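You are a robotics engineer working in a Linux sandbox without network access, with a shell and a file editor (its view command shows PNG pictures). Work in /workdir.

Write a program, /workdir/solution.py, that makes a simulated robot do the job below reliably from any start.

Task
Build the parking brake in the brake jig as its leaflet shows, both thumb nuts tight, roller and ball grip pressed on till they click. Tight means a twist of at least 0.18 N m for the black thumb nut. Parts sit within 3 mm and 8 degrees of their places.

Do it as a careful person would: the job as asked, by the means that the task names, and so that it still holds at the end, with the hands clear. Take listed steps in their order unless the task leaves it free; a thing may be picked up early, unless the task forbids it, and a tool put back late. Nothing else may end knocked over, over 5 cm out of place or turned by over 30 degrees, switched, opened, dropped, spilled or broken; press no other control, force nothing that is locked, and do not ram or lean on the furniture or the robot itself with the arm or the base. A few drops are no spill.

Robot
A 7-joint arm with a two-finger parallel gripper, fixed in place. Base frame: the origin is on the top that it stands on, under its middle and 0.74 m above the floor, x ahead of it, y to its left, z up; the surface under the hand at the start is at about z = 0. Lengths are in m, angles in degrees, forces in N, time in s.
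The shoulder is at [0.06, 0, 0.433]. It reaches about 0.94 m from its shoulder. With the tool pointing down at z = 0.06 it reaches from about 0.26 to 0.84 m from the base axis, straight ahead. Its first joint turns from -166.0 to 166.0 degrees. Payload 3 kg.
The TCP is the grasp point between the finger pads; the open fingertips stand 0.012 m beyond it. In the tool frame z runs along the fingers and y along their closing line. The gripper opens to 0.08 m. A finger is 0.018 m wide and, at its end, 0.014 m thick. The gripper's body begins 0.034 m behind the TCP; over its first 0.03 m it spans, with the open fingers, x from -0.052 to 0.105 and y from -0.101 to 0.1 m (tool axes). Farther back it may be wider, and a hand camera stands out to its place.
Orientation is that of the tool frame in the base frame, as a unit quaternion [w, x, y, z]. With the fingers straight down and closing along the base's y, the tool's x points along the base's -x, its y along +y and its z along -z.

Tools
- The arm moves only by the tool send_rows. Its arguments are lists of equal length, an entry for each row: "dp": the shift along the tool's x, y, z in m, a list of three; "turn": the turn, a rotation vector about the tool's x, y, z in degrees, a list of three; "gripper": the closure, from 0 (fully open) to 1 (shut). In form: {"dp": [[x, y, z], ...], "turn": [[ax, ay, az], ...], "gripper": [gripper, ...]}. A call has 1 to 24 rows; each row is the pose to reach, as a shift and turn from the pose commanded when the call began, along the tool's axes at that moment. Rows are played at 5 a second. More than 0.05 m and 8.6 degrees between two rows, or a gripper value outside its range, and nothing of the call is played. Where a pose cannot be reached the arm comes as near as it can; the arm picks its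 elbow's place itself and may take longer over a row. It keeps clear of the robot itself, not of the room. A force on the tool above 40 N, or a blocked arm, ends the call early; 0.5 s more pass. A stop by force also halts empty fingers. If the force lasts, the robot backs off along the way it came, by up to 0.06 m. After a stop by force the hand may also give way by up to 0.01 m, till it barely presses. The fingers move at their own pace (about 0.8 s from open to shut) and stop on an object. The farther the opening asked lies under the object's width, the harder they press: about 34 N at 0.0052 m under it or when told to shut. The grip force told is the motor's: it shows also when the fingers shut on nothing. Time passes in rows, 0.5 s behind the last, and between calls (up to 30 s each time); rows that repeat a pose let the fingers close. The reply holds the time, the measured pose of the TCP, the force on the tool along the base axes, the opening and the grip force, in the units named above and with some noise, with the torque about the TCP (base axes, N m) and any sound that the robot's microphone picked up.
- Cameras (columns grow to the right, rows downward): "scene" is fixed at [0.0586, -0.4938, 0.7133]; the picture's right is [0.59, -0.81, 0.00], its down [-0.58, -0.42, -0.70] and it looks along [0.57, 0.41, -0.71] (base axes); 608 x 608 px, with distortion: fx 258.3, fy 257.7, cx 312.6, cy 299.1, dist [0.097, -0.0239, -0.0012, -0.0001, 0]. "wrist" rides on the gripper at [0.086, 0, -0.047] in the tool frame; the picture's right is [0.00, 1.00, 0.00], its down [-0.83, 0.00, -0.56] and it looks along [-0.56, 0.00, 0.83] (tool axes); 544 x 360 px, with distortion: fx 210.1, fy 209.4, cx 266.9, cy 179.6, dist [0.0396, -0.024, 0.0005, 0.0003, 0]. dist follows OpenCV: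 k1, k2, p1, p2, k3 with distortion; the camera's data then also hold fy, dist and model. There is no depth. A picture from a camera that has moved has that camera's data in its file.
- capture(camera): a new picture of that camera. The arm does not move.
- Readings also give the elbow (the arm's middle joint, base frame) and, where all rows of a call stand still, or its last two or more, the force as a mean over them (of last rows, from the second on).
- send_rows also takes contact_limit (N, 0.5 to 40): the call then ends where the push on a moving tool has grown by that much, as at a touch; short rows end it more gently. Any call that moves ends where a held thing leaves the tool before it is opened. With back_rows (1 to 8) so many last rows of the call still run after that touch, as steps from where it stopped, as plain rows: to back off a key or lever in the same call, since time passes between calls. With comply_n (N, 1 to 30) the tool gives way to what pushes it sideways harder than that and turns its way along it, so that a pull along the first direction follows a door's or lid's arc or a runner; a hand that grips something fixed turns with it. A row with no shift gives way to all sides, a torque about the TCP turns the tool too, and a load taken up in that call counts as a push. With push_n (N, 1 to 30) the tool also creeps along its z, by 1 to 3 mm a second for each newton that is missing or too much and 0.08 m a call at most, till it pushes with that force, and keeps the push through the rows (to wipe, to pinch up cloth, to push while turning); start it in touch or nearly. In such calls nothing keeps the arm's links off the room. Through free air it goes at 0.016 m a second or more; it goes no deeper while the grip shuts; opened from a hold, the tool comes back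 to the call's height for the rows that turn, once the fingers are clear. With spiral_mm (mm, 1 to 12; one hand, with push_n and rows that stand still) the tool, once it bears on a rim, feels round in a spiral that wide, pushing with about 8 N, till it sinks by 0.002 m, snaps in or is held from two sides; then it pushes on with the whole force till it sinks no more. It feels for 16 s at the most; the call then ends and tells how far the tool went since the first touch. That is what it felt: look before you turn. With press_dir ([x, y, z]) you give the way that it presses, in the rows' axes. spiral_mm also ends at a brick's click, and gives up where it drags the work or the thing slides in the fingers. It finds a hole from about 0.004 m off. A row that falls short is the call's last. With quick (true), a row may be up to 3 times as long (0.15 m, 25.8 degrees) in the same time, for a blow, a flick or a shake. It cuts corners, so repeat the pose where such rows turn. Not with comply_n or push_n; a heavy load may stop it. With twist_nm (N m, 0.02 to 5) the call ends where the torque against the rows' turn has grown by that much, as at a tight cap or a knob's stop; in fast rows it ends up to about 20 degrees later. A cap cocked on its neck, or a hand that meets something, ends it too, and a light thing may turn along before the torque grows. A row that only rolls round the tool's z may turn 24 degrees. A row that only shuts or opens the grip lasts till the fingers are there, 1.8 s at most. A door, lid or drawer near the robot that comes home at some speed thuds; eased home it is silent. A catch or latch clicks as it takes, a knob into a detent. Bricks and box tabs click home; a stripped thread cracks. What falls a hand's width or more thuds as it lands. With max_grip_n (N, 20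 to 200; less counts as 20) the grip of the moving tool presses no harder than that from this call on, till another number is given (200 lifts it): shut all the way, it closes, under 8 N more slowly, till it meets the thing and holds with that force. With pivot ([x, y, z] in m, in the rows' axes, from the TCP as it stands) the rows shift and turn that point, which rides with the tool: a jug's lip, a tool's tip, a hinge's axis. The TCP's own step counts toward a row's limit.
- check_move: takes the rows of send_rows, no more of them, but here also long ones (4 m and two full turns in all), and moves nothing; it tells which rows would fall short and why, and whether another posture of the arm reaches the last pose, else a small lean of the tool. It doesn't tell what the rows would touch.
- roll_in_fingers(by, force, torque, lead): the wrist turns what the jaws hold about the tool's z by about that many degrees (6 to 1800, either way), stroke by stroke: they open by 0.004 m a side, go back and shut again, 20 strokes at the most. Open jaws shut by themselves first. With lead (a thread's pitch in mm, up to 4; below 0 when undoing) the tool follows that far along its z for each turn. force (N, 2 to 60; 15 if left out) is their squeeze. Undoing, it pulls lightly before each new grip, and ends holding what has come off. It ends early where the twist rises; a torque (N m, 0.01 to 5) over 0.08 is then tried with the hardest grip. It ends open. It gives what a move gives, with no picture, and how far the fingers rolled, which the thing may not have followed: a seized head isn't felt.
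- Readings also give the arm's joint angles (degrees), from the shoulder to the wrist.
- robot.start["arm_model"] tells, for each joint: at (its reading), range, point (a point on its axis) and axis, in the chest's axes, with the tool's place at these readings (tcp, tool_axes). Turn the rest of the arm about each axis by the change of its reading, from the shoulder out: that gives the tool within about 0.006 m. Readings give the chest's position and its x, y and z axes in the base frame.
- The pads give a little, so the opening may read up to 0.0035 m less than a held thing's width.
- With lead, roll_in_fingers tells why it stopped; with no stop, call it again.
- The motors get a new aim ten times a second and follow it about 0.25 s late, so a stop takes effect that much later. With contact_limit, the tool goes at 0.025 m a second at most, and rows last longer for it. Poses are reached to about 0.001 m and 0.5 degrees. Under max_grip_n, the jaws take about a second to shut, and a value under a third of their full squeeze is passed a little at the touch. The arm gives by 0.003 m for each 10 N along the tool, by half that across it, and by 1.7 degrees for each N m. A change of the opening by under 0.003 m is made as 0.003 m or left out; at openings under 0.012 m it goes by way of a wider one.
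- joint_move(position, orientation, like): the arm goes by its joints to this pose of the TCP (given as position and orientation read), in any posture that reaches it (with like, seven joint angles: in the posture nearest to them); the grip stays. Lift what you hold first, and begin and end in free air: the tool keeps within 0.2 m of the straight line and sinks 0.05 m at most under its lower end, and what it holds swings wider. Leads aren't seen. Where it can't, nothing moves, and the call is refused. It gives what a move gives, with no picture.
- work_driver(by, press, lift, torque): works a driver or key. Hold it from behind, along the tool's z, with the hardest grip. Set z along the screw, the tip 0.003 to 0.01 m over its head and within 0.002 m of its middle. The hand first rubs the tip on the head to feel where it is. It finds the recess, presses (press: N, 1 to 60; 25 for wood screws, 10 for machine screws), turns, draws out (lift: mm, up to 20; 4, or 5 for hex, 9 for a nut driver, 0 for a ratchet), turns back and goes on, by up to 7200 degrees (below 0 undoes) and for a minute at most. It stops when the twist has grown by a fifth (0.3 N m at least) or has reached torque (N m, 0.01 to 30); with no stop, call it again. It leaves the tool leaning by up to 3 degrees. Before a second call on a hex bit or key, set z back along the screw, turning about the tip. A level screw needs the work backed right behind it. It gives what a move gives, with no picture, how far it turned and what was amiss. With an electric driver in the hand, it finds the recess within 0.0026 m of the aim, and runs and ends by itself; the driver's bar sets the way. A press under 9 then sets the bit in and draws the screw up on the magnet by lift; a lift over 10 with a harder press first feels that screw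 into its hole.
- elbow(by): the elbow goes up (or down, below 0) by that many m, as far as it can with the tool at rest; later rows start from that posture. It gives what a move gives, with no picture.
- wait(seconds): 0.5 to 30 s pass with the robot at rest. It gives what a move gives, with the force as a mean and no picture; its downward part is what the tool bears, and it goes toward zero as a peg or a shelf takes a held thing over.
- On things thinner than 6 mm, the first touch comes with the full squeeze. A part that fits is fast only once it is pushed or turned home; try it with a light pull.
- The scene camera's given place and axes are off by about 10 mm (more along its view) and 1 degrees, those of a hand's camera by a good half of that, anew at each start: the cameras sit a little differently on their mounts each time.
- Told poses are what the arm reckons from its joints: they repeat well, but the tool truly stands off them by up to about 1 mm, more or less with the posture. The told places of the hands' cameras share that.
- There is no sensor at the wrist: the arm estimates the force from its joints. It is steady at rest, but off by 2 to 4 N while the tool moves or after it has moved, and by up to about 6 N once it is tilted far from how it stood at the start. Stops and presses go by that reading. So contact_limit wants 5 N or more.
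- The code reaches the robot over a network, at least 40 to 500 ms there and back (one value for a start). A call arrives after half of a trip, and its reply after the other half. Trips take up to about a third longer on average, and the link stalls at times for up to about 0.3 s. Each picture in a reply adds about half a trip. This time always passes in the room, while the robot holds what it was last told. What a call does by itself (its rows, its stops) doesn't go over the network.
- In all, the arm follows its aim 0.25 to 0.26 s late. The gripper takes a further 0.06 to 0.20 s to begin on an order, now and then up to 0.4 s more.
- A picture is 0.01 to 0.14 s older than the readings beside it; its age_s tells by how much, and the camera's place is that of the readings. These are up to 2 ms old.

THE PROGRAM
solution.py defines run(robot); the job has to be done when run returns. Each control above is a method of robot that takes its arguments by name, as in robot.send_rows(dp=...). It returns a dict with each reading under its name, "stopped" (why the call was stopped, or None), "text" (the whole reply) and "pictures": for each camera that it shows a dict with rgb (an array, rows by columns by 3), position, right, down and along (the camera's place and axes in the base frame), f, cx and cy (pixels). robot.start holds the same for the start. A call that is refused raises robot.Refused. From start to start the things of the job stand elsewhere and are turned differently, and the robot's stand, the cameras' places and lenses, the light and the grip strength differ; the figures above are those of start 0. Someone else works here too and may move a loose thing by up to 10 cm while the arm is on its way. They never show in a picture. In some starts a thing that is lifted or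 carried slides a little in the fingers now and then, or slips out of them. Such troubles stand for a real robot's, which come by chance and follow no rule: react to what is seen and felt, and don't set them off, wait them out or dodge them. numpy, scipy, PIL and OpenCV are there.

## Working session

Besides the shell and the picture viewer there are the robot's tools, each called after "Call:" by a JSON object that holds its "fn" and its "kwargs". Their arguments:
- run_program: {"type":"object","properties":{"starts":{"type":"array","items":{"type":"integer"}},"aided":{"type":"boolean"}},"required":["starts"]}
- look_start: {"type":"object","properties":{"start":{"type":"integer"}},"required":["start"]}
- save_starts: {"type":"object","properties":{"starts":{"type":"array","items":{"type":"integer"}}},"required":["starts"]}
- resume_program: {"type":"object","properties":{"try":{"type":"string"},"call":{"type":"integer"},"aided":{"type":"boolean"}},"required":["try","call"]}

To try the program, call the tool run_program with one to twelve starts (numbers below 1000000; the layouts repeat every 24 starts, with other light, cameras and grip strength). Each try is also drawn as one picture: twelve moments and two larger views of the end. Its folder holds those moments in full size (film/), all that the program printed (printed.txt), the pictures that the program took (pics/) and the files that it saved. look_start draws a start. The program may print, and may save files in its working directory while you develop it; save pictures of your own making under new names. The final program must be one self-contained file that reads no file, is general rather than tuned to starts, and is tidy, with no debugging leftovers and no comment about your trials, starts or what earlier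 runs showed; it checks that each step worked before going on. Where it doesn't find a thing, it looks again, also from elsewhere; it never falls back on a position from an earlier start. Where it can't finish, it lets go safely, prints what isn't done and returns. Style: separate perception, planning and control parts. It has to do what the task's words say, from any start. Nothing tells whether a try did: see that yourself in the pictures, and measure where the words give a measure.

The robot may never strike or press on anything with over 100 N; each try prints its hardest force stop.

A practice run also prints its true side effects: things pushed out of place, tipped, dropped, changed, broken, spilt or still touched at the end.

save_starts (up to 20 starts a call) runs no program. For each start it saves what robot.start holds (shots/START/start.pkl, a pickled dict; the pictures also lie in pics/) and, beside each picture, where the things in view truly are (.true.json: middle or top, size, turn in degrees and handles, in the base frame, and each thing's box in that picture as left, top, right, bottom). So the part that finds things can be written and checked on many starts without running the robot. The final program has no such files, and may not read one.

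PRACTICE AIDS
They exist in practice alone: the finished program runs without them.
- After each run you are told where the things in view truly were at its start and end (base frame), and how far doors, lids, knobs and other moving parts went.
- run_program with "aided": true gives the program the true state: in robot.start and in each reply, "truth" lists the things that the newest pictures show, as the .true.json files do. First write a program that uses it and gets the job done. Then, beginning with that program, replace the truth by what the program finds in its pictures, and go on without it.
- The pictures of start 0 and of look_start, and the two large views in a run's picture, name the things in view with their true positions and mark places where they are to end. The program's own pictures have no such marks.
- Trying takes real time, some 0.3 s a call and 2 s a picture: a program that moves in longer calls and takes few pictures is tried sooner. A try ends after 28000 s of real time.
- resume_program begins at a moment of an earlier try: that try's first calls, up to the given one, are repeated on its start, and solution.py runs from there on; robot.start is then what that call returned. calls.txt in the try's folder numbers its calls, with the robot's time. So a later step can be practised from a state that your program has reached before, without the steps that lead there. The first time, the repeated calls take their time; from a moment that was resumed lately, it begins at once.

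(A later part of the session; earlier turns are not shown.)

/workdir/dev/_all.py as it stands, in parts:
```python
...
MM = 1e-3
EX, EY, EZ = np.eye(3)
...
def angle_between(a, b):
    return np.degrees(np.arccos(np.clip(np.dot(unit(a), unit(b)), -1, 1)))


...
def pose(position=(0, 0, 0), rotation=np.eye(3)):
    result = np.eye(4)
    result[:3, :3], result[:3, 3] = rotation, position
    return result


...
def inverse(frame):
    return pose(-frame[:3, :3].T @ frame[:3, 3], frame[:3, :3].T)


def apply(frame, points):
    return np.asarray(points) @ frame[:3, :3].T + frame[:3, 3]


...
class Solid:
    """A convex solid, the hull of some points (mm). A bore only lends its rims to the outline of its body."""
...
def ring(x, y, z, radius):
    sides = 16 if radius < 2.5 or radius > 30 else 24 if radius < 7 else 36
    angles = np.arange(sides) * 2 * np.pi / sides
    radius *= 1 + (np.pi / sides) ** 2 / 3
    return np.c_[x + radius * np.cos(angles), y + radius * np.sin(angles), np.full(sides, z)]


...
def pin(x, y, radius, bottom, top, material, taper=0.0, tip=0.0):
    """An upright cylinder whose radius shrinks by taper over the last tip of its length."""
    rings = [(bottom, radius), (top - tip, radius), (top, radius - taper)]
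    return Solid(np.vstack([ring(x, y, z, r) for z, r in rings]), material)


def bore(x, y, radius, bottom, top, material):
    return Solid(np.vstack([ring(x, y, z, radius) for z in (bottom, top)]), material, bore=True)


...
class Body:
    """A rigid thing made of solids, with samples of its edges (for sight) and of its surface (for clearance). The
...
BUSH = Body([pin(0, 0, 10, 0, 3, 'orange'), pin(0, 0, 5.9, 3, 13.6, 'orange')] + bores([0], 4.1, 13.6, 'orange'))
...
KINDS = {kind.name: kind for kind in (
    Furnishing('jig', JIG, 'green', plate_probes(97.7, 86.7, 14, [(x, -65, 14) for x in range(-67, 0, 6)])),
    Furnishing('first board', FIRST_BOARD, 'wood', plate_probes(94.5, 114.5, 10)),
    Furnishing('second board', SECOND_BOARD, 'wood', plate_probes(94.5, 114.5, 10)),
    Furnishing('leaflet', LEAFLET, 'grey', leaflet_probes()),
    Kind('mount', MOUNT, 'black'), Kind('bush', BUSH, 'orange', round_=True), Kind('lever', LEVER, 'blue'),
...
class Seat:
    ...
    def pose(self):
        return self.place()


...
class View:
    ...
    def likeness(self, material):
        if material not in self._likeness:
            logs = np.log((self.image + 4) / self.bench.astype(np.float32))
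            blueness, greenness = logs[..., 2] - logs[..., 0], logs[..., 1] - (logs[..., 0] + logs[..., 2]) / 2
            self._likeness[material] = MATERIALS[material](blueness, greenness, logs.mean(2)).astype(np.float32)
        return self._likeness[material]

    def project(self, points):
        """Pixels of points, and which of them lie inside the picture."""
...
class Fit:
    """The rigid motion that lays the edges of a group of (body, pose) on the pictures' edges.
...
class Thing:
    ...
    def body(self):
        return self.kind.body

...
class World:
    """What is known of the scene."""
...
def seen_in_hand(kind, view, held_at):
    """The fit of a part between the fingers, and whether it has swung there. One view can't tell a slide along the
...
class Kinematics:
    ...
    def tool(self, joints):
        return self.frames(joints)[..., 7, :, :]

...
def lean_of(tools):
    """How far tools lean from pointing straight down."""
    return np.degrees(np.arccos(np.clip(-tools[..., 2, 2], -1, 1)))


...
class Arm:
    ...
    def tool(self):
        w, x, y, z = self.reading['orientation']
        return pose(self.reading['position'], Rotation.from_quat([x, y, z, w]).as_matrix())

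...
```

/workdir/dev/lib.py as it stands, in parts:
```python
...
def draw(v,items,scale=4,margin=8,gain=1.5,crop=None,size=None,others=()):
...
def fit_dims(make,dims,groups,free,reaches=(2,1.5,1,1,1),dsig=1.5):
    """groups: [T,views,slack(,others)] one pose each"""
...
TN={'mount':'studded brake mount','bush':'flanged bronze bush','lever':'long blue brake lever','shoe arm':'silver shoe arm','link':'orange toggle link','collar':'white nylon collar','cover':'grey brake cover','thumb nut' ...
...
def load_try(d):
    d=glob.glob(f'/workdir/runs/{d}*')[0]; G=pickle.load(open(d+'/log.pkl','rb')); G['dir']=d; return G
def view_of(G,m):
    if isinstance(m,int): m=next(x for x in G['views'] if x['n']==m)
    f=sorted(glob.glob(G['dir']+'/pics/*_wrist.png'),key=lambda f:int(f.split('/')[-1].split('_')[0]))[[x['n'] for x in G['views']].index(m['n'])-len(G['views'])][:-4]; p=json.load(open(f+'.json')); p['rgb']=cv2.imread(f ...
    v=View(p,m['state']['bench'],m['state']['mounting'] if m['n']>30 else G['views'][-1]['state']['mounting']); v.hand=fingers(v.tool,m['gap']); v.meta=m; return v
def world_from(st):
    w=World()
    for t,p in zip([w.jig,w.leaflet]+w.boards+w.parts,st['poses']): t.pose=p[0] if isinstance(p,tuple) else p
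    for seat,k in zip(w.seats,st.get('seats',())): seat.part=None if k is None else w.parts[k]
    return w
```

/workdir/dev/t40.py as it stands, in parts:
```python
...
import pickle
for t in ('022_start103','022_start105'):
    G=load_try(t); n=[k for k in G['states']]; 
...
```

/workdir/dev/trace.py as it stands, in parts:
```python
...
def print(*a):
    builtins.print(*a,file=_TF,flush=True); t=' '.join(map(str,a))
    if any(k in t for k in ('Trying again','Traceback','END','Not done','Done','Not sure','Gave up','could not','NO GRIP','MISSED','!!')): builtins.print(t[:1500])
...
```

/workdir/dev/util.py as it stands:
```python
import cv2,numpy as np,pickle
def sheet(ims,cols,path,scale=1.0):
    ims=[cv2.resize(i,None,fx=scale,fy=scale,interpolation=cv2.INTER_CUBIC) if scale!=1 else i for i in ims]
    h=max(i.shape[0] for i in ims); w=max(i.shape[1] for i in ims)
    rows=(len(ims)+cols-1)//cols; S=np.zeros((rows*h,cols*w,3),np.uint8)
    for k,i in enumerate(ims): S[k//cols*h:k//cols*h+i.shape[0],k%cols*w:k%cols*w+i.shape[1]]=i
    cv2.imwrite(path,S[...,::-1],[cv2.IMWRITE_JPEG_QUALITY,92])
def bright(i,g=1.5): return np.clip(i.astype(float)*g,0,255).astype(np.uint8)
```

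```bash
cd /workdir; sed -n 1,151p src/b1_shapes.py | cut -c1-170
```

```text
# ======================================================================================================================
# Shapes (mm). A part's z is up when it is built in; the jig's x runs along its label and its y towards the leaflet.
# ======================================================================================================================

STUD_PITCH, LINK_PITCH = 56, 46.6
JIG_PLATE = box((-97.7, 97.7), (-86.7, 86.7), (0, 14), 'green')
JIG = Body(
    [JIG_PLATE, box((-70.4, 0.3), (-71.3, -58.5), (13.9, 14.15), 'grey')]
    + [pin(x, y, 4.9, 14, 23.2, 'grey', 1.65, 3.3) for x, y in
       ((-26.3, -1.7), (-8, -14.5), (2, 24.5), (36, -14.5), (67.5, 5))]
    + [pin(x, y, 4.05, 14, 33.4, 'grey', 1.55, 3.1) for x, y in
       ((-72.05, 40.75), (-54.35, 61.9), (44.5, -54.5), (71.6, -49.75))]
    + [pin(x, y, 8.1, 14, 25, 'grey') for x, y in ((-80.8, 66.2), (60.5, -65.8))]
    + [pin(x, y, 5.1, 14, 14.8, 'black') for x in (-89, 89) for y in (-78, 78)], edge_step=1.6 * MM)

BOARD_PLATE = box((-94.5, 94.5), (-114.5, 114.5), (0, 10), 'wood')
FIRST_BOARD = Body(
    [BOARD_PLATE] + [box((x - 4, x + 4), (y - 16, y + 16), (10, 18), 'wood') for x, y in
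                     ((-63.5, 88), (36, 88), (-49.5, 23), (8, 23))]
    + [pin(66, y, r, 10, top, 'grey') for y in (-32, -87) for r, top in ((6, 18), (3, 23))], edge_step=3 * MM)
SECOND_BOARD = Body(
    [BOARD_PLATE] + [box((x - 4, x + 4), ys, (10, 18), 'wood') for x in (16, 44) for ys in ((-42.5, 12), (-108, -76))]
    + [pin(x, y, r, 10, top, 'grey') for x, y, foot in
       ((-65, 88, 6), (-5, 88, 6), (62, 85, 6), (-68, 28, 9), (-67.5, -33, 6), (-67.5, -89, 6))
       for r, top in ((foot, 18), (3, 23))], edge_step=3 * MM)
LEAFLET = Body([Solid([(x, y, z) for x in (-210, 210) for y, z in ((0, 0), (0, 3), (150, 265), (193, 0))], 'grey')],
               edge_step=5 * MM, surface_step=0.02)

# The bench's fixtures and the wall, in the jig's frame, and the robot's own stand, in the base frame.
FIXTURES = Body([box((250, 668), (142, 520), (0, 104)), box((-547, -333), (158, 432), (0, 14)),
                 box((-550, -326), (171, 206), (0, 212)), box((-528, -352), (206, 375), (0, 105)),
                 box((-900, -600), (-100, 520), (0, 270)),
                 box((468, 700), (-112, 132), (0, 30)), box((490, 700), (-112, 132), (0, 95)),
                 box((-900, 900), (515, 600), (0, 1500))], edge_step=0.5, surface_step=0.04)
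STAND = Body([box((-200, 151), (-133, 219), (72, 104)), pin(0, 0, 130, 0, 72, None), pin(-140, 205, 45, 104, 1200, None),
              pin(60, 0, 78, 104, 250, None, 20, 90), box((-90, 60), (-95, 95), (104, 200)),
              pin(60, 0, 62, 250, 520, None)], edge_step=0.5, surface_step=0.02)

# The hand, in the tool frame. The finger is the one on the +y side, shut.
PALM = Body([Solid([(sx * x, sy * y, z) for sx in (-1, 1) for sy in (-1, 1)
                    for x, y, z in ((19, 94, -34), (22, 102, -42), (24, 104, -78), (32, 100, -105), (32, 45, -126))], None),
             box((-52, 30), (-18, 18), (-110, -46)),
             Solid([(x, y, z) for y in (-16, 16) for x, z in
                    ((72, -66), (99, -50), (116, -72), (90, -90), (30, -110), (30, -95))], None)],
            edge_step=0.05, surface_step=9 * MM)
FINGER = Body([box((-9, 9), (0, 14.5), (-6, 12)),
               Solid([(sx * x, y, z) for sx in (-1, 1) for x, y, z in
                      ((9, 0, -6), (9, 15, -3), (10.5, 26, -24), (10.5, 26, -36), (10.5, 2, -36))], None)],
              edge_step=1.2 * MM, surface_step=4 * MM)
CAMERA = pose((0.0857, 0, -0.0477), turn(EY, -34.2) @ turn(EZ, 90))
DOWN = np.diag([-1.0, 1.0, -1.0])


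def fingers(tool, gap):
    return [(FINGER, tool @ flat_pose(0, side * gap / 2, 0, 90 - 90 * side)) for side in (1, -1)]


def bores(xs, radius, top, material):
    return [bore(x, 0, radius, 0, top, material) for x in xs]


MOUNT = Body([slab([(0, 0, 14), (STUD_PITCH, 0, 14)], 0, 7.6, 'black'), box((30.1, 61.9), (0, 49.9), (0, 7.6), 'black'),
              box((30.1, 61.9), (14.2, 49.9), (7.6, 33.5), 'black')]
             + [pin(x, 0, 3.9, 7.6, 36, 'black') for x in (0, STUD_PITCH)]
             + [pin(x, 0, 3.95, 36, 49.8, 'grey', 0.9, 3) for x in (0, STUD_PITCH)])
BUSH = Body([pin(0, 0, 10, 0, 3, 'orange'), pin(0, 0, 5.9, 3, 13.6, 'orange')] + bores([0], 4.1, 13.6, 'orange'))
LEVER = Body([pin(0, 0, 12, 0, 9.8, 'blue'), slab([(28, 0, 9), (-95, 0, 9)], 0, 9.8, 'blue'),
              pin(28, 0, 2.5, 9.8, 20.5, 'grey', 0.5, 1), pin(-95, 0, 3.55, 9.8, 24, 'grey', 0.5, 1)]
             + bores([0], 6.35, 9.8, 'blue'))
SHOE_ARM = Body([pin(0, 0, 12, 0, 9.8, 'grey'), slab([(0, 0, 9), (72, 0, 9)], 0, 9.8, 'grey'),
                 pin(40, 0, 2.5, 9.8, 20.5, 'grey', 0.5, 1), pin(72, 0, 4.9, 9.8, 46, 'grey', 0.5, 1)]
                + bores([0], 6.35, 9.8, 'grey'), shiny=True)
LINK = Body([slab([(0, 0, 8), (LINK_PITCH, 0, 8)], 0, 6.8, 'orange')] + bores([0, LINK_PITCH], 3.3, 6.8, 'orange'))
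COLLAR = Body([pin(0, 0, 8.9, 0, 10.7, 'grey')] + bores([0], 4.1, 10.7, 'grey'))
COVER = Body([slab([(0, 0, 13), (STUD_PITCH, 0, 13), (STUD_PITCH / 2, -18, 11)], 0, 5.7, 'grey')]
             + bores([0, STUD_PITCH], 4.3, 5.7, 'grey'), shiny=True)
NUT = Body([pin(0, 0, 12.8, 6, 15.3, 'black'), pin(0, 0, 7.8, 0, 6, 'black')] + bores([0], 4.2, 15.3, 'black'))
ROLLER = Body([pin(0, 0, 11, 0, 45.5, 'black')])
BALL = Body([sphere(21.1, 15.7, 'red'), pin(0, 0, 9, 0, 12, 'red')])


class Kind:
    """A sort of part: its body, its main colour, how it mostly rests, and points within it and on its skin."""

    def __init__(self, name, body, material, rest=np.eye(3), round_=False, flips=()):
        self.name, self.body, self.material, self.rest, self.round = name, body, material, rest, round_
        self.flips = [np.eye(4)] + [nudged(np.eye(4), np.r_[0, 0, 0, np.pi * axis], body.centre) for axis in flips]
        self.grid = Grid(body.corners.min(0) - 4 * MM, body.corners.max(0) + 5 * MM, 1 * MM)
        self.skin = body.surface[::1 + len(body.surface) // 60]
        points = np.random.default_rng(0).permutation(self.grid.points.reshape(-1, 3))[:8000]
        depth = np.min([solid.distance(points) for solid in body.solids if solid.material == material], axis=0)
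        self.inside = points[np.abs(depth + 1.5 * MM) < 0.9 * MM][:80]

    @cached_property
    def distances(self):
        return np.stack([self.body.distance(layer) for layer in self.grid.points]).astype(np.float32)

    def likenesses(self, frame, step=15):
        """The poses in which the part is just as it is in this one."""
        frames = frame @ np.array(self.flips)
        if not self.round:
            return frames
        return np.array([frame @ flat_pose(0, 0, 0, np.degrees(np.arctan2(frame[2, 1], frame[2, 0])) + spin)
                         for frame in frames for spin in range(0, 360, step)])

    def likeness_near(self, frame, other):
        """The likeness of a pose that is turned least from another pose."""
        frame = min(self.likenesses(frame), key=lambda likeness: apart(likeness, other)[1])
        return pose(frame[:3, 3], align(other[:3, 2], frame[:3, 2]) @ other[:3, :3]) if self.round else frame


class Furnishing:
    """A sort of thing that stands level, with points just inside and just outside of its main colour."""
    round = False

    def __init__(self, name, body, material, probes):
        self.name, self.body, self.material, (self.inside, self.outside) = name, body, material, probes


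def frame_of_points(xs, ys, z, inset):
    """Points along a rectangle, drawn in by inset (mm)."""
    xs, ys = (np.linspace(low + inset, high - inset, 9) for low, high in (xs, ys))
    return np.array([(x, y, z) for x in xs for y in ys if x in xs[[0, -1]] or y in ys[[0, -1]]]) * MM


def plate_probes(half_x, half_y, top, blanks=()):
    xs, ys = (-half_x, half_x), (-half_y, half_y)
    return (np.vstack([frame_of_points(xs, ys, top, inset) for inset in (5, 22)]),
            np.vstack([frame_of_points(xs, ys, top, -7), np.reshape(blanks, (-1, 3)) * MM]))


def leaflet_probes():
    def border(inset):
        sides = [(side * (210 - inset), 0.492 * up, 0.87 * up) for side in (-1, 1) for up in range(10, 130, 15)]
        return np.array(sides + [(x, 0.7 * inset, max(0, 1.2 * inset)) for x in range(-200, 201, 20)]) * MM
    return np.vstack([border(6), border(20)]), border(-12)


ON_ITS_SIDE = turn(EY, 90)
KINDS = {kind.name: kind for kind in (
    Furnishing('jig', JIG, 'green', plate_probes(97.7, 86.7, 14, [(x, -65, 14) for x in range(-67, 0, 6)])),
    Furnishing('first board', FIRST_BOARD, 'wood', plate_probes(94.5, 114.5, 10)),
    Furnishing('second board', SECOND_BOARD, 'wood', plate_probes(94.5, 114.5, 10)),
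    Furnishing('leaflet', LEAFLET, 'grey', leaflet_probes()),
    Kind('mount', MOUNT, 'black'), Kind('bush', BUSH, 'orange', round_=True), Kind('lever', LEVER, 'blue'),
    Kind('shoe arm', SHOE_ARM, 'grey'), Kind('link', LINK, 'orange', flips=(EX, EY, EZ)),
    Kind('collar', COLLAR, 'grey', round_=True, flips=(EY,)), Kind('cover', COVER, 'grey', flips=(EY,)),
    Kind('thumb nut', NUT, 'black', round_=True),
    Kind('roller', ROLLER, 'black', ON_ITS_SIDE, True), Kind('ball grip', BALL, 'red', ON_ITS_SIDE, True))}
```

```bash
cd /workdir/dev; cat > t41.py <<'E'
from lib import *
G=load_try(sys.argv[1]); ims=[];ims2=[];ims3=[]
for n in map(int,sys.argv[2:]):
    m=min(G['views'],key=lambda m:abs(m['n']-n)); v=view_of(G,m); st=m['state']; w=world_from(st)
    ts=[t for t in m['truth'] if t['name']==TN['bush']]
    if st['held'] is not None: T=v.tool@st['held_at']
    else:
        t=min(ts,key=lambda t:np.linalg.norm(v.project(np.array(t['centre']))[0]-(272,180))); T=pose(np.array(t['centre'])-0.007*EZ)
    c=v.project(apply(T,BUSH.centre))[0].astype(int); r=40 if st['held'] is not None else 20
    crop=(c[0]-r,c[1]-r,c[0]+r,c[1]+r); z=140/r
    ims.append(draw(v,[(BUSH,T)],scale=z,crop=crop,gain=1.0))
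    L=v.likeness('orange')[crop[1]:crop[3],crop[0]:crop[2]]; ims2.append(cv2.resize((np.dstack([L]*3)*255).astype(np.uint8),None,fx=z,fy=z,interpolation=cv2.INTER_NEAREST))
    if st['held'] is not None:
        t=min(ts,key=lambda t:np.linalg.norm(apply(T,BUSH.centre)-t['centre'])); print(n,'true in tool',apply(inverse(v.tool),np.array(t['centre']))*1000,t['tilt'],'believed',apply(st['held_at'],BUSH.centre)*1000)
    f=Fit([(BUSH,T)],[v],reaches=()); print(n,f.share)
cv2.imwrite('v/a.png',np.vstack([np.hstack(ims),np.hstack(ims2)])[...,::-1])
E
python3 t41.py 022_start103 291 294 301 307 335
```

```text
291 0.37436337848420237
294 0.3652828251009371
301 0.3935610652609941
307 true in tool [ 0.66 -0.43 10.58] 3 believed [-0.08  0.    9.52]
307 0.09305693210348595
335 true in tool [ 0.1  -0.49  8.67] 2 believed [ 0.49 -0.   10.28]
335 0.15009213192197884
```

View /workdir/dev/v/a.png

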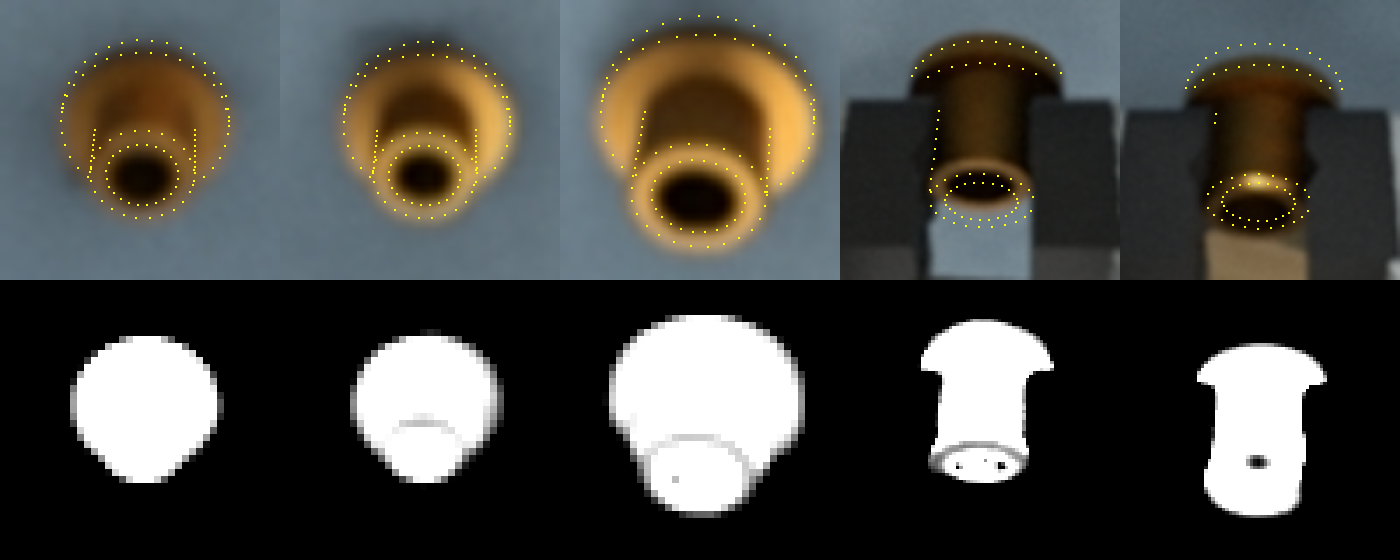

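```bash
cd /workdir/dev; cat > t42.py <<'E'
from lib import *
ims=[]
for t in ('022_start104','022_start107','022_start99','022_start102','022_start101','022_start105'):
    G=load_try(t); k=0
    for m in G['views']:
        st=m['state']
        if st['held'] in (6,7) and m['tags'] and m['tags'][-1].startswith('take'):
            v=view_of(G,m); T=v.tool@st['held_at']; c=v.project(apply(T,BUSH.centre))[0].astype(int); r=42
            im=cv2.resize(bright(v.rgb[c[1]-r:c[1]+r,c[0]-r:c[0]+r],1.8),(336,336),interpolation=cv2.INTER_CUBIC); cv2.putText(im,f"{t[-3:]} {m['n']}",(4,14),0,.5,(255,255,0),1); ims.append(im); k+=1
            if k==2: break
while len(ims)%4: ims.append(ims[0]*0)
cv2.imwrite('v/a.png',np.vstack([np.hstack(ims[i:i+4]) for i in range(0,len(ims),4)])[...,::-1])
E
python3 t42.py; grep -n "^def pin" -A14 ../src/a_geometry.py; grep -n "^def bore" -A8 ../src/a_geometry.py; grep -n "^class Body" -A75 ../src/a_geometry.py
```

```text
169:def pin(x, y, radius, bottom, top, material, taper=0.0, tip=0.0):
170-    """An upright cylinder whose radius shrinks by taper over the last tip of its length."""
171-    rings = [(bottom, radius), (top - tip, radius), (top, radius - taper)]
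172-    return Solid(np.vstack([ring(x, y, z, r) for z, r in rings]), material)
173-
174-
175-def bore(x, y, radius, bottom, top, material):
176-    return Solid(np.vstack([ring(x, y, z, radius) for z in (bottom, top)]), material, bore=True)
177-
178-
179-def box(xs, ys, zs, material=None):
180-    return Solid(list(itertools.product(xs, ys, zs)), material)
181-
182-
183-def sphere(z, radius, material):
175:def bore(x, y, radius, bottom, top, material):
176-    return Solid(np.vstack([ring(x, y, z, radius) for z in (bottom, top)]), material, bore=True)
177-
178-
179-def box(xs, ys, zs, material=None):
180-    return Solid(list(itertools.product(xs, ys, zs)), material)
181-
182-
183-def sphere(z, radius, material):
189:class Body:
190-    """A rigid thing made of solids, with samples of its edges (for sight) and of its surface (for clearance). The
191-    steep faces of a shiny one mirror the bench, and so don't show."""
192-
193-    def __init__(self, solids, edge_step=1.2 * MM, surface_step=2.5 * MM, shiny=False):
194-        self.solids, self.shiny = [solid for solid in solids if not solid.bore], shiny
195-        self.corners = np.vstack([solid.corners for solid in self.solids])
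196-        self.centre = (self.corners.min(0) + self.corners.max(0)) / 2
197-        self.radius = np.linalg.norm(self.corners - self.centre, axis=1).max()
198-        self.solid_centres = np.array([solid.centre for solid in self.solids])
199-        self.solid_radii = np.array([solid.radius for solid in self.solids])
200-        self.surface = np.vstack([solid.surface(surface_step) for solid in self.solids])
201-        samples = [self._edge_samples(solid, edge_step) for solid in solids]
202-        self.edge_points, self.edge_tangents, self.edge_normals, self.edge_lengths = map(np.concatenate, zip(*samples))
203-        self.edge_solid = np.concatenate([np.full(len(s[0]), k) for k, s in enumerate(samples)])
204-        self.edge_is_rim = np.array([solid.bore for solid in solids])[self.edge_solid]
205-        self.edge_material = np.array([solid.material or '' for solid in solids])[self.edge_solid]
206-        self.edge_is_sharp = np.sum(self.edge_normals[:, 0] * self.edge_normals[:, 1], 1) < 0.65
207-
208-    def _edge_samples(self, solid, step):
209-        along = solid.edge_ends[:, 1] - solid.edge_ends[:, 0]
210-        lengths = np.linalg.norm(along, axis=1)
211-        counts = np.maximum(1, np.round(lengths / step)).astype(int)
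212-        edge = np.repeat(np.arange(len(counts)), counts)
213-        share = (np.concatenate([np.arange(n) for n in counts]) + 0.5) / counts[edge]
214-        points, normals = solid.edge_ends[edge, 0] + share[:, None] * along[edge], solid.edge_normals[edge]
215-        keep = np.ones(len(points), bool)
216-        if solid.bore:
217-            keep = np.abs(normals[:, :, 2]).max(1) > 0.99
218-        else:
219-            lean = 0.05 * MM * unit(normals[:, 0] - normals[:, 1])
220-            for other in self.solids:
221-                if other is not solid:
222-                    covered = [other.distance(points + sign * lean) < 0 for sign in (1, -1)]
223-                    keep &= ~(covered[0] | covered[1]) if other.material == solid.material else ~(
224-                        covered[0] & covered[1])
225-        return points[keep], unit(along)[edge][keep], normals[keep], (lengths / counts)[edge][keep]
226-
227-    def distance(self, points):
228-        return np.min([solid.distance(points) for solid in self.solids], axis=0)
229-
230-    def may_block(self, points, eye):
231-        rays = eye - points
232-        share = np.clip(np.sum((self.centre - points) * rays, 1) / np.sum(rays * rays, 1), 0, 1)
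233-        return np.linalg.norm(points + share[:, None] * rays - self.centre, axis=1).min() < self.radius
234-
235-    def blocks(self, points, eye):
236-        """Which of the points the body hides from the eye."""
237-        rays = eye - points
238-        offsets = self.solid_centres[:, None] - points
239-        share = np.clip(np.sum(offsets * rays, 2) / np.sum(rays * rays, 1), 0, 1)
240-        near = np.linalg.norm(share[..., None] * rays - offsets, axis=2) < self.solid_radii[:, None]
241-        hidden = np.zeros(len(points), bool)
242-        for solid, rows in zip(self.solids, near):
243-            if rows.any():
244-                hidden[rows] |= solid.blocks(points[rows], rays[rows])
245-        return hidden
246-
247-    def outline(self, eye, up, most):
248-        """Every so-manieth of the edge samples that show from the eye, which of them lie on the silhouette, the way
249-        out across them, and the stride."""
250-        facing = np.einsum('nij,nj->ni', self.edge_normals, eye - self.edge_points) > 0
251-        cap_shows = np.any(facing & (np.abs(self.edge_normals[:, :, 2]) > 0.99), axis=1)
252-        dull = self.shiny & facing & (self.edge_normals @ up < 0.4) & (np.abs(self.edge_tangents @ up) < 0.7)[:, None]
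253-        facing &= ~dull
254-        contour = (facing[:, 0] != facing[:, 1]) & ~self.edge_is_rim
255-        index = np.flatnonzero(np.where(self.edge_is_rim, cap_shows, contour | (facing.all(1) & self.edge_is_sharp)))
256-        stride = 1 + len(index) // most
257-        index = index[::stride]
258-        index = index[~self.blocks(self.edge_points[index], eye)]
259-        points, contour, dull, rim = self.edge_points[index], contour[index], dull[index], self.edge_is_rim[index]
260-        outward = np.sum(self.edge_normals[index] * (dull | ~dull.any(1, keepdims=True))[..., None], 1)
261-        outward[rim] *= (-1, -1, 0)
262-        across = unit(np.cross(points - eye, self.edge_tangents[index]))
263-        beside = points + 1 * MM * across * np.sign(np.sum(across * outward, 1))[:, None]
264-        if len(self.solids) > 1 and self.radius < 0.1:
```

View /workdir/dev/v/a.png

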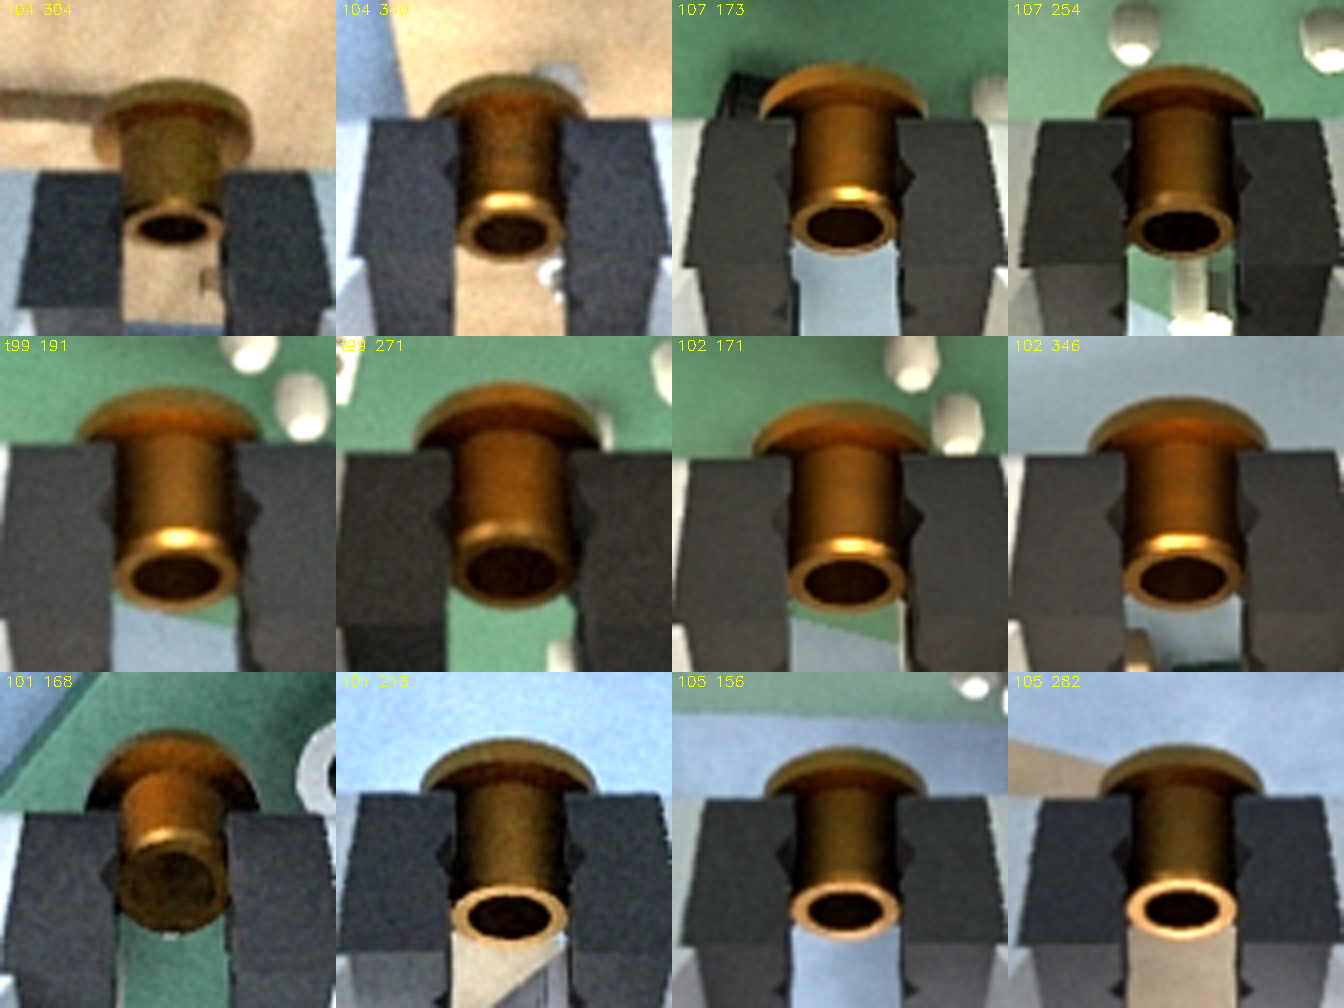

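```bash
cd /workdir/dev; cat > t43.py <<'E'
from lib import *
import collections
R=collections.defaultdict(list)
runs=sys.argv[1].split(',') if len(sys.argv)>1 else ['022_start%d'%s for s in (99,101,102,103,104,105,107)]
for t in runs:
    G=load_try(t)
    for m in G['views']:
        st=m['state']
        if st['held'] is None or not m['truth']: continue
        name=World.PART_NAMES[st['held']]; kind=KINDS[name]
        if len(sys.argv)>2 and name not in sys.argv[2].split(','): continue
        v=view_of(G,m); c=kind.body.centre; T=v.tool@st['held_at']
        ts=[x for x in m['truth'] if x['name']==TN[name]]
        if not ts: continue
        tr=min(ts,key=lambda x:np.linalg.norm(apply(T,c)-x['centre'])); true=apply(inverse(v.tool),np.array(tr['centre']))
        f,sw=seen_in_hand(kind,v,st['held_at']); after=apply(inverse(v.tool)@f.pose,c)
        R[name].append((t[-3:],m['n'],m['tags'][-1][:8],(apply(st['held_at'],c)-true)*1000,(after-true)*1000,sw,f.share,angle_between(T[:3,2],EZ),angle_between(f.pose[:3,2],EZ),tr['tilt']))
for name,rows in R.items():
    A=np.array([r[4] for r in rows]); print(name,len(rows),'median err',np.median(A,0),'mad',np.median(np.abs(A-np.median(A,0)),0),'share',np.median([r[6] for r in rows]).round(2))
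    for r in rows:
        if (r[5] or np.abs(r[4]).max()>1.6) and np.abs(r[3]).max()<6: print('   ',*r[:6],f'{r[6]:.2f} tilt {r[7]:.0f} {r[8]:.0f} true {r[9]}')
E
OMP_NUM_THREADS=1 python3 t43.py
```

```text
ball grip 26 median err [ 0.1  -0.18 -0.18] mad [0.51 0.31 0.25] share 0.6
    t99 997 take bal [ 0.08 -0.32  0.76] [ 1.63 -0.32 -0.35] True 0.57 tilt 0 3 true 0
    102 925 put_asid [-0.36 -0.32 -1.2 ] [ 1.17 -0.29  0.45] True 0.83 tilt 0 16 true 5
bush 72 median err [-0.54 -0.03  0.05] mad [0.34 0.36 0.36] share 0.38
    101 168 take bus [-0.73  0.93 -0.45] [ 1.91  0.97 -2.62] True 0.50 tilt 0 20 true 0
    101 263 put_asid [-0.98  0.53 -0.59] [-10.56   0.77   4.32] True 0.38 tilt 0 5 true 0
    101 369 line_up  [-1.87 -0.12 -0.3 ] [-1.89 -0.15 -0.29] False 0.47 tilt 0 0 true 1
    102 171 take bus [ 0.5  -0.8   0.14] [-1.58 -0.88  1.15] True 0.57 tilt 0 5 true 0
    102 174 put_asid [-2.72 -0.26  1.42] [-2.72 -0.14  1.44] False 0.26 tilt 0 0 true 5
    103 307 take bus [-0.74  0.43 -1.06] [-11.04  -0.1    6.  ] True 0.40 tilt 3 11 true 3
    103 335 take bus [0.39 0.49 1.6 ] [-7.05 -0.15  3.55] True 0.36 tilt 3 12 true 2
    103 378 take bus [1.35 0.27 0.54] [-2.57 -0.2   1.78] True 0.37 tilt 12 1 true 0
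    103 381 put_asid [-2.66 -1.08  0.86] [-2.66 -1.15  0.84] False 0.34 tilt 0 0 true 1
    103 409 put_asid [-0.8   0.59  0.44] [-12.07  -0.11   5.32] True 0.40 tilt 0 8 true 1
    103 434 take bus [-1.67  0.1  -0.11] [-1.7  -0.02 -0.57] False 0.14 tilt 12 12 true 0
    103 437 put_asid [-1.8   0.54 -0.81] [-8.7  -0.04  3.4 ] True 0.33 tilt 0 6 true 12
    103 461 take bus [-1.73  0.58  1.6 ] [-1.75  0.42  1.  ] False 0.19 tilt 0 0 true 0
    105 324 put_asid [-0.67 -0.58 -0.  ] [-11.04  -0.9    5.8 ] True 0.39 tilt 0 7 true 1
mount 21 median err [-0.29  0.18 -0.33] mad [0.32 0.31 0.27] share 0.38
lever 21 median err [ 0.03 -0.05 -0.24] mad [0.29 0.3  0.24] share 0.58
shoe arm 38 median err [-0.02 -0.09 -0.38] mad [0.39 0.4  0.3 ] share 0.57
    101 543 take sho [-2.07  0.22 -0.91] [-2.12  0.2  -0.33] False 0.55 tilt 91 91 true 90
    101 548 put_asid [-1.03  1.07 -1.31] [-0.95  1.12 -2.33] False 0.44 tilt 90 90 true 90
link 17 median err [ 0.06 -0.03 -0.14] mad [0.35 0.36 0.23] share 0.73
    t99 535 line_up  [0.51 0.13 0.84] [ 0.62 -0.03 -0.81] True 0.65 tilt 0 4 true 4
collar 30 median err [-0.25  0.06 -0.35] mad [0.29 0.22 0.26] share 0.57
cover 13 median err [-0.44  0.33  0.4 ] mad [0.42 0.43 0.31] share 0.37
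thumb nut 34 median err [ 0.12 -0.15  0.1 ] mad [0.25 0.2  0.24] share 0.45
roller 30 median err [-0.53  0.04 -0.04] mad [0.47 0.4  0.35] share 0.5
    102 823 line_up  [-0.13  0.25 -0.56] [-1.8   0.49 -0.04] True 0.37 tilt 0 2 true 1
    102 827 put_asid [-2.6   0.45  0.86] [-2.59  0.39  0.83] False 0.57 tilt 0 0 true 2
    102 854 line_up  [-0.9  -0.08 -0.49] [-2.63 -0.07  0.1 ] True 0.39 tilt 0 2 true 0
    102 858 put_asid [-2.62  0.59  0.18] [-2.62  0.58  0.14] False 0.51 tilt 0 0 true 2
    103 185 put_asid [-1.82  0.8   0.51] [-1.84  0.89  0.42] False 0.46 tilt 0 0 true 1
    107 294 put_asid [ 0.38 -0.35 -0.63] [-4.48 -0.43  2.18] True 0.68 tilt 8 10 true 8
```

```bash
cd /workdir/dev; cat > t44.py <<'E'
from lib import *
runs=sys.argv[1].split(',') if len(sys.argv)>1 else ['022_start%d'%s for s in (99,101,102,103,104,105,107)]
for t in runs:
    G=load_try(t); prev=None
    for m in G['views']:
        st=m['state']
        if st['held'] is None or not m['truth']: prev=None; continue
        name=World.PART_NAMES[st['held']]; kind=KINDS[name]; c=kind.body.centre; T=m['tool']@st['held_at']
        ts=[x for x in m['truth'] if x['name']==TN[name]]
        if not ts: continue
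        tr=min(ts,key=lambda x:np.linalg.norm(apply(T,c)-x['centre'])); true=apply(inverse(m['tool']),np.array(tr['centre']))*1000
        if prev is not None and np.linalg.norm(true-prev)>1.5: print(t,m['n'],name,m['tags'][-1],'slid',true-prev,'tilt',tr['tilt'],'lean',lean_of(m['tool']).round())
        prev=true
E
OMP_NUM_THREADS=1 python3 t44.py; python3 - <<'E'
import json,glob
d=json.load(open(glob.glob('/workdir/shots/15/pics/*scene.true.json')[0])); d=d if isinstance(d,list) else d.get('things',d)
print([t for t in d if 'bush' in t['name']])
E
```

```text
022_start99 532 link line_up link slid [-0.68 -0.53  1.65] tilt 5 lean 0.0
022_start99 576 collar line_up collar slid [-0.19 -0.7   2.  ] tilt 0 lean 0.0
022_start101 369 bush line_up bush slid [ 1.21  0.58 -0.8 ] tilt 1 lean 10.0
022_start101 548 shoe arm put_aside  slid [-0.25 -1.16  1.06] tilt 90 lean 0.0
022_start102 510 link line_up link slid [-0.46 -1.66  0.87] tilt 2 lean 0.0
022_start107 350 mount line_up mount slid [ 1.28 -0.99  0.48] tilt 0 lean 0.0
[{'name': 'flanged bronze bush', 'centre': [0.306, 0.341, 0.021], 'size': [0.019, 0.019, 0.014], 'yaw': 71.0, 'tilt': 0, 'foot_top_z': [0.014, 0.028], 'box': [370, 332, 378, 340]}, {'name': 'flanged bronze bush', 'centre': [0.178, 0.608, 0.011], 'size': [0.019, 0.019, 0.014], 'yaw': -10.0, 'tilt': 42, 'foot_top_z': [-0.003, 0.025], 'box': [337, 468, 348, 483]}]
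```

```bash
cd /workdir/dev; cat > t45.py <<'E'
from lib import *
def groups_for(name):
    kind=KINDS[name]; gs=[]
    for t in ['022_start%d'%s for s in (99,101,102,103,104,105,107)]:
        G=load_try(t); cur=None; hand=0
        for m in G['views']:
            st=m['state']; tag=m['tags'][-1] if m['tags'] else ''
            ts=[x for x in m['truth'] if x['name']==TN[name]]
            if not ts: continue
            if st['held'] is not None and World.PART_NAMES[st['held']]==name and hand<5:
                v=view_of(G,m); T=v.tool@st['held_at']; tr=min(ts,key=lambda x:np.linalg.norm(apply(T,kind.body.centre)-x['centre']))
                if tr['tilt']==0:
                    hand+=1; gs.append([pose(np.array(tr['centre'])-0.007*EZ),[v],[.0005]*3+[.004,.004,1e-5]])
            elif tag in ('inspect '+name,'sight '+name):
                v=view_of(G,m); tr=min(ts,key=lambda x:np.linalg.norm(v.project(np.array(x['centre']))[0]-(272,170)))
                if tr['tilt']==0 and np.linalg.norm(v.eye-tr['centre'])<.22: gs.append([pose(np.array(tr['centre'])-0.007*EZ),[v],[.0005]*3+[1e-5]*3])
    return gs
gs=groups_for('bush'); print(len(gs)); pickle.dump(gs,open('/tmp/gs.pkl','wb'))
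def make(d):
    return [Solid(np.vstack([ring(0,0,z,r) for z,r in ((0,d['R']-d['cb']),(d['cb'],d['R']),(d['t'],d['R']))]),'orange'),pin(0,0,d['r'],d['t'],d['H'],'orange',d['ct'],d['ct']),bore(0,0,d['b'],0,d['H'],'orange')]
def make0(d): return [pin(0,0,d['R'],d['z0'],d['t'],'orange'),pin(0,0,d['r'],d['t'],d['H'],'orange'),bore(0,0,d['b'],d['z0'],d['H'],'orange')]
def mean_share(body,gs):
    return np.round([np.mean([Fit([(body,g[0])],g[1],slack=g[2],play=1e-5).share for g in gs if (g[2][3]>1e-3)==h]) for h in (False,True)],3)
print('old',mean_share(BUSH,gs))
import copy
g2=[list(g) for g in gs]; d,b=fit_dims(make0,dict(R=9.7,t=2.6,r=5.9,H=13.6,b=4.1,z0=0.2),g2,['R','t','r','H','b','z0']); print(mean_share(b,g2))
g2=[list(g) for g in gs]; d,b=fit_dims(make,dict(R=9.7,t=2.8,r=5.9,H=13.8,b=4.1,cb=.5,ct=.4),g2,['R','t','r','H','b','cb','ct']); print(mean_share(b,g2))
E
OMP_NUM_THREADS=1 python3 t45.py
```

```text
167
old [0.55 0.38]
{'R': 9.91, 't': 3.33, 'r': 5.48, 'H': 13.26, 'b': 3.93, 'z0': 0.71}
[0.57 0.41]
{'R': 9.91, 't': 3.38, 'r': 5.77, 'H': 14.04, 'b': 3.94, 'cb': 0.86, 'ct': 2.08}
[0.6  0.44]
```

```bash
cd /workdir/dev; cat > t46.py <<'E'
from lib import *
gs=pickle.load(open('/tmp/gs.pkl','rb'))
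def make(R=9.9,t=3.2,r=5.8,H=13.6,b=4.0,cb=.8,ct=0.,z0=0,cf=0):
    return Body([Solid(np.vstack([ring(0,0,z,x) for z,x in ((z0,R-cb),(z0+cb,R),(t-cf,R),(t,R-cf))]),'orange'),pin(0,0,r,t,H,'orange',ct,ct),bore(0,0,b,z0,H,'orange')])
bench=[g for g in gs if g[2][3]<1e-3]; hand=[g for g in gs if g[2][3]>1e-3]
trip=[]
for g in bench:
    if trip and np.allclose(trip[-1][0],g[0]) and len(trip[-1][1])<3: trip[-1][1]+=g[1]
    else: trip.append([g[0],list(g[1])])
trip=[t for t in trip if len(t[1])==3]; print(len(trip),len(hand))
def ev(body):
    F=[Fit([(body,T)],vs,slack=(.005,)*3+(.2,)*3) for T,vs in trip]
    tilt=[angle_between(f.pose[:3,2],EZ) for f in F]; dz=[(f.pose[2,3]-T[2,3])*1000 for f,(T,_) in zip(F,trip)]
    Hs=[Fit([(body,g[0])],g[1],slack=(3*MM,1*MM,3*MM,.02,.08,.02),axes=g[1][0].tool[:3,:3],play=1e-5) for g in hand]
    d=np.array([(f.pose[:3,3]-g[0][:3,3])@g[1][0].tool[:3,:3]*1000 for f,g in zip(Hs,hand)]); ht=[angle_between(f.pose[:3,2],EZ) for f in Hs]
    return f"bench share {np.mean([f.share for f in F]):.2f} min {np.min([f.share for f in F]):.2f} tilt {np.mean(tilt):.1f} max {np.max(tilt):.0f} dz {np.mean(dz):.2f}+-{np.std(dz):.2f} | hand {np.mean([f.share for f in Hs]):.2f} d {d.mean(0)} sd {d.std(0)} tilt {np.mean(ht):.1f}"
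print('old',ev(BUSH))
for k in eval(sys.argv[1]): print(k,ev(make(**k)))
E
OMP_NUM_THREADS=1 python3 t46.py "[{},dict(cb=0,z0=.7,r=5.5,H=13.3),dict(ct=.6,H=14,r=5.9),dict(ct=.8,H=13.8,r=5.9),dict(ct=.6,H=13.6,r=5.8,cb=1),dict(H=13.2,r=5.6),dict(ct=.6,H=13.8,r=5.9,cb=.6,R=9.6,t=2.8),dict(ct=.6,H=13.8,r=5.9,cb=.8,cf=.5,t=3.4)]"
```

```text
34 34
old bench share 0.53 min 0.32 tilt 2.3 max 8 dz -0.53+-0.56 | hand 0.45 d [-1.88 -0.06  1.09] sd [1.33 0.53 0.82] tilt 2.8
{} bench share 0.55 min 0.35 tilt 2.5 max 9 dz -0.69+-0.52 | hand 0.46 d [-0.04 -0.08  0.11] sd [1.97 0.5  0.99] tilt 3.5
{'cb': 0, 'z0': 0.7, 'r': 5.5, 'H': 13.3} bench share 0.56 min 0.37 tilt 2.6 max 10 dz -0.60+-0.45 | hand 0.44 d [ 0.38 -0.01 -0.54] sd [2.44 0.5  1.38] tilt 2.5
{'ct': 0.6, 'H': 14, 'r': 5.9} bench share 0.55 min 0.36 tilt 2.9 max 9 dz -0.81+-0.52 | hand 0.45 d [-1.18 -0.04  0.84] sd [1.75 0.51 0.97] tilt 2.1
{'ct': 0.8, 'H': 13.8, 'r': 5.9} bench share 0.56 min 0.37 tilt 3.0 max 8 dz -0.74+-0.47 | hand 0.45 d [-0.77 -0.05  0.3 ] sd [2.03 0.5  1.16] tilt 1.8
{'ct': 0.6, 'H': 13.6, 'r': 5.8, 'cb': 1} bench share 0.56 min 0.37 tilt 3.5 max 8 dz -0.73+-0.46 | hand 0.45 d [-0.1  -0.08 -0.15] sd [2.54 0.5  1.31] tilt 2.1
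{'H': 13.2, 'r': 5.6} bench share 0.56 min 0.36 tilt 2.5 max 9 dz -0.56+-0.46 | hand 0.44 d [ 0.58 -0.03 -0.69] sd [2.24 0.5  1.11] tilt 2.8
{'ct': 0.6, 'H': 13.8, 'r': 5.9, 'cb': 0.6, 'R': 9.6, 't': 2.8} bench share 0.53 min 0.36 tilt 3.6 max 9 dz -0.70+-0.63 | hand 0.45 d [-0.61 -0.04  0.36] sd [2.11 0.49 1.17] tilt 2.3
{'ct': 0.6, 'H': 13.8, 'r': 5.9, 'cb': 0.8, 'cf': 0.5, 't': 3.4} bench share 0.54 min 0.35 tilt 3.2 max 9 dz -0.81+-0.51 | hand 0.44 d [-1.27 -0.03  0.63] sd [2.86 0.5  1.41] tilt 2.1
```

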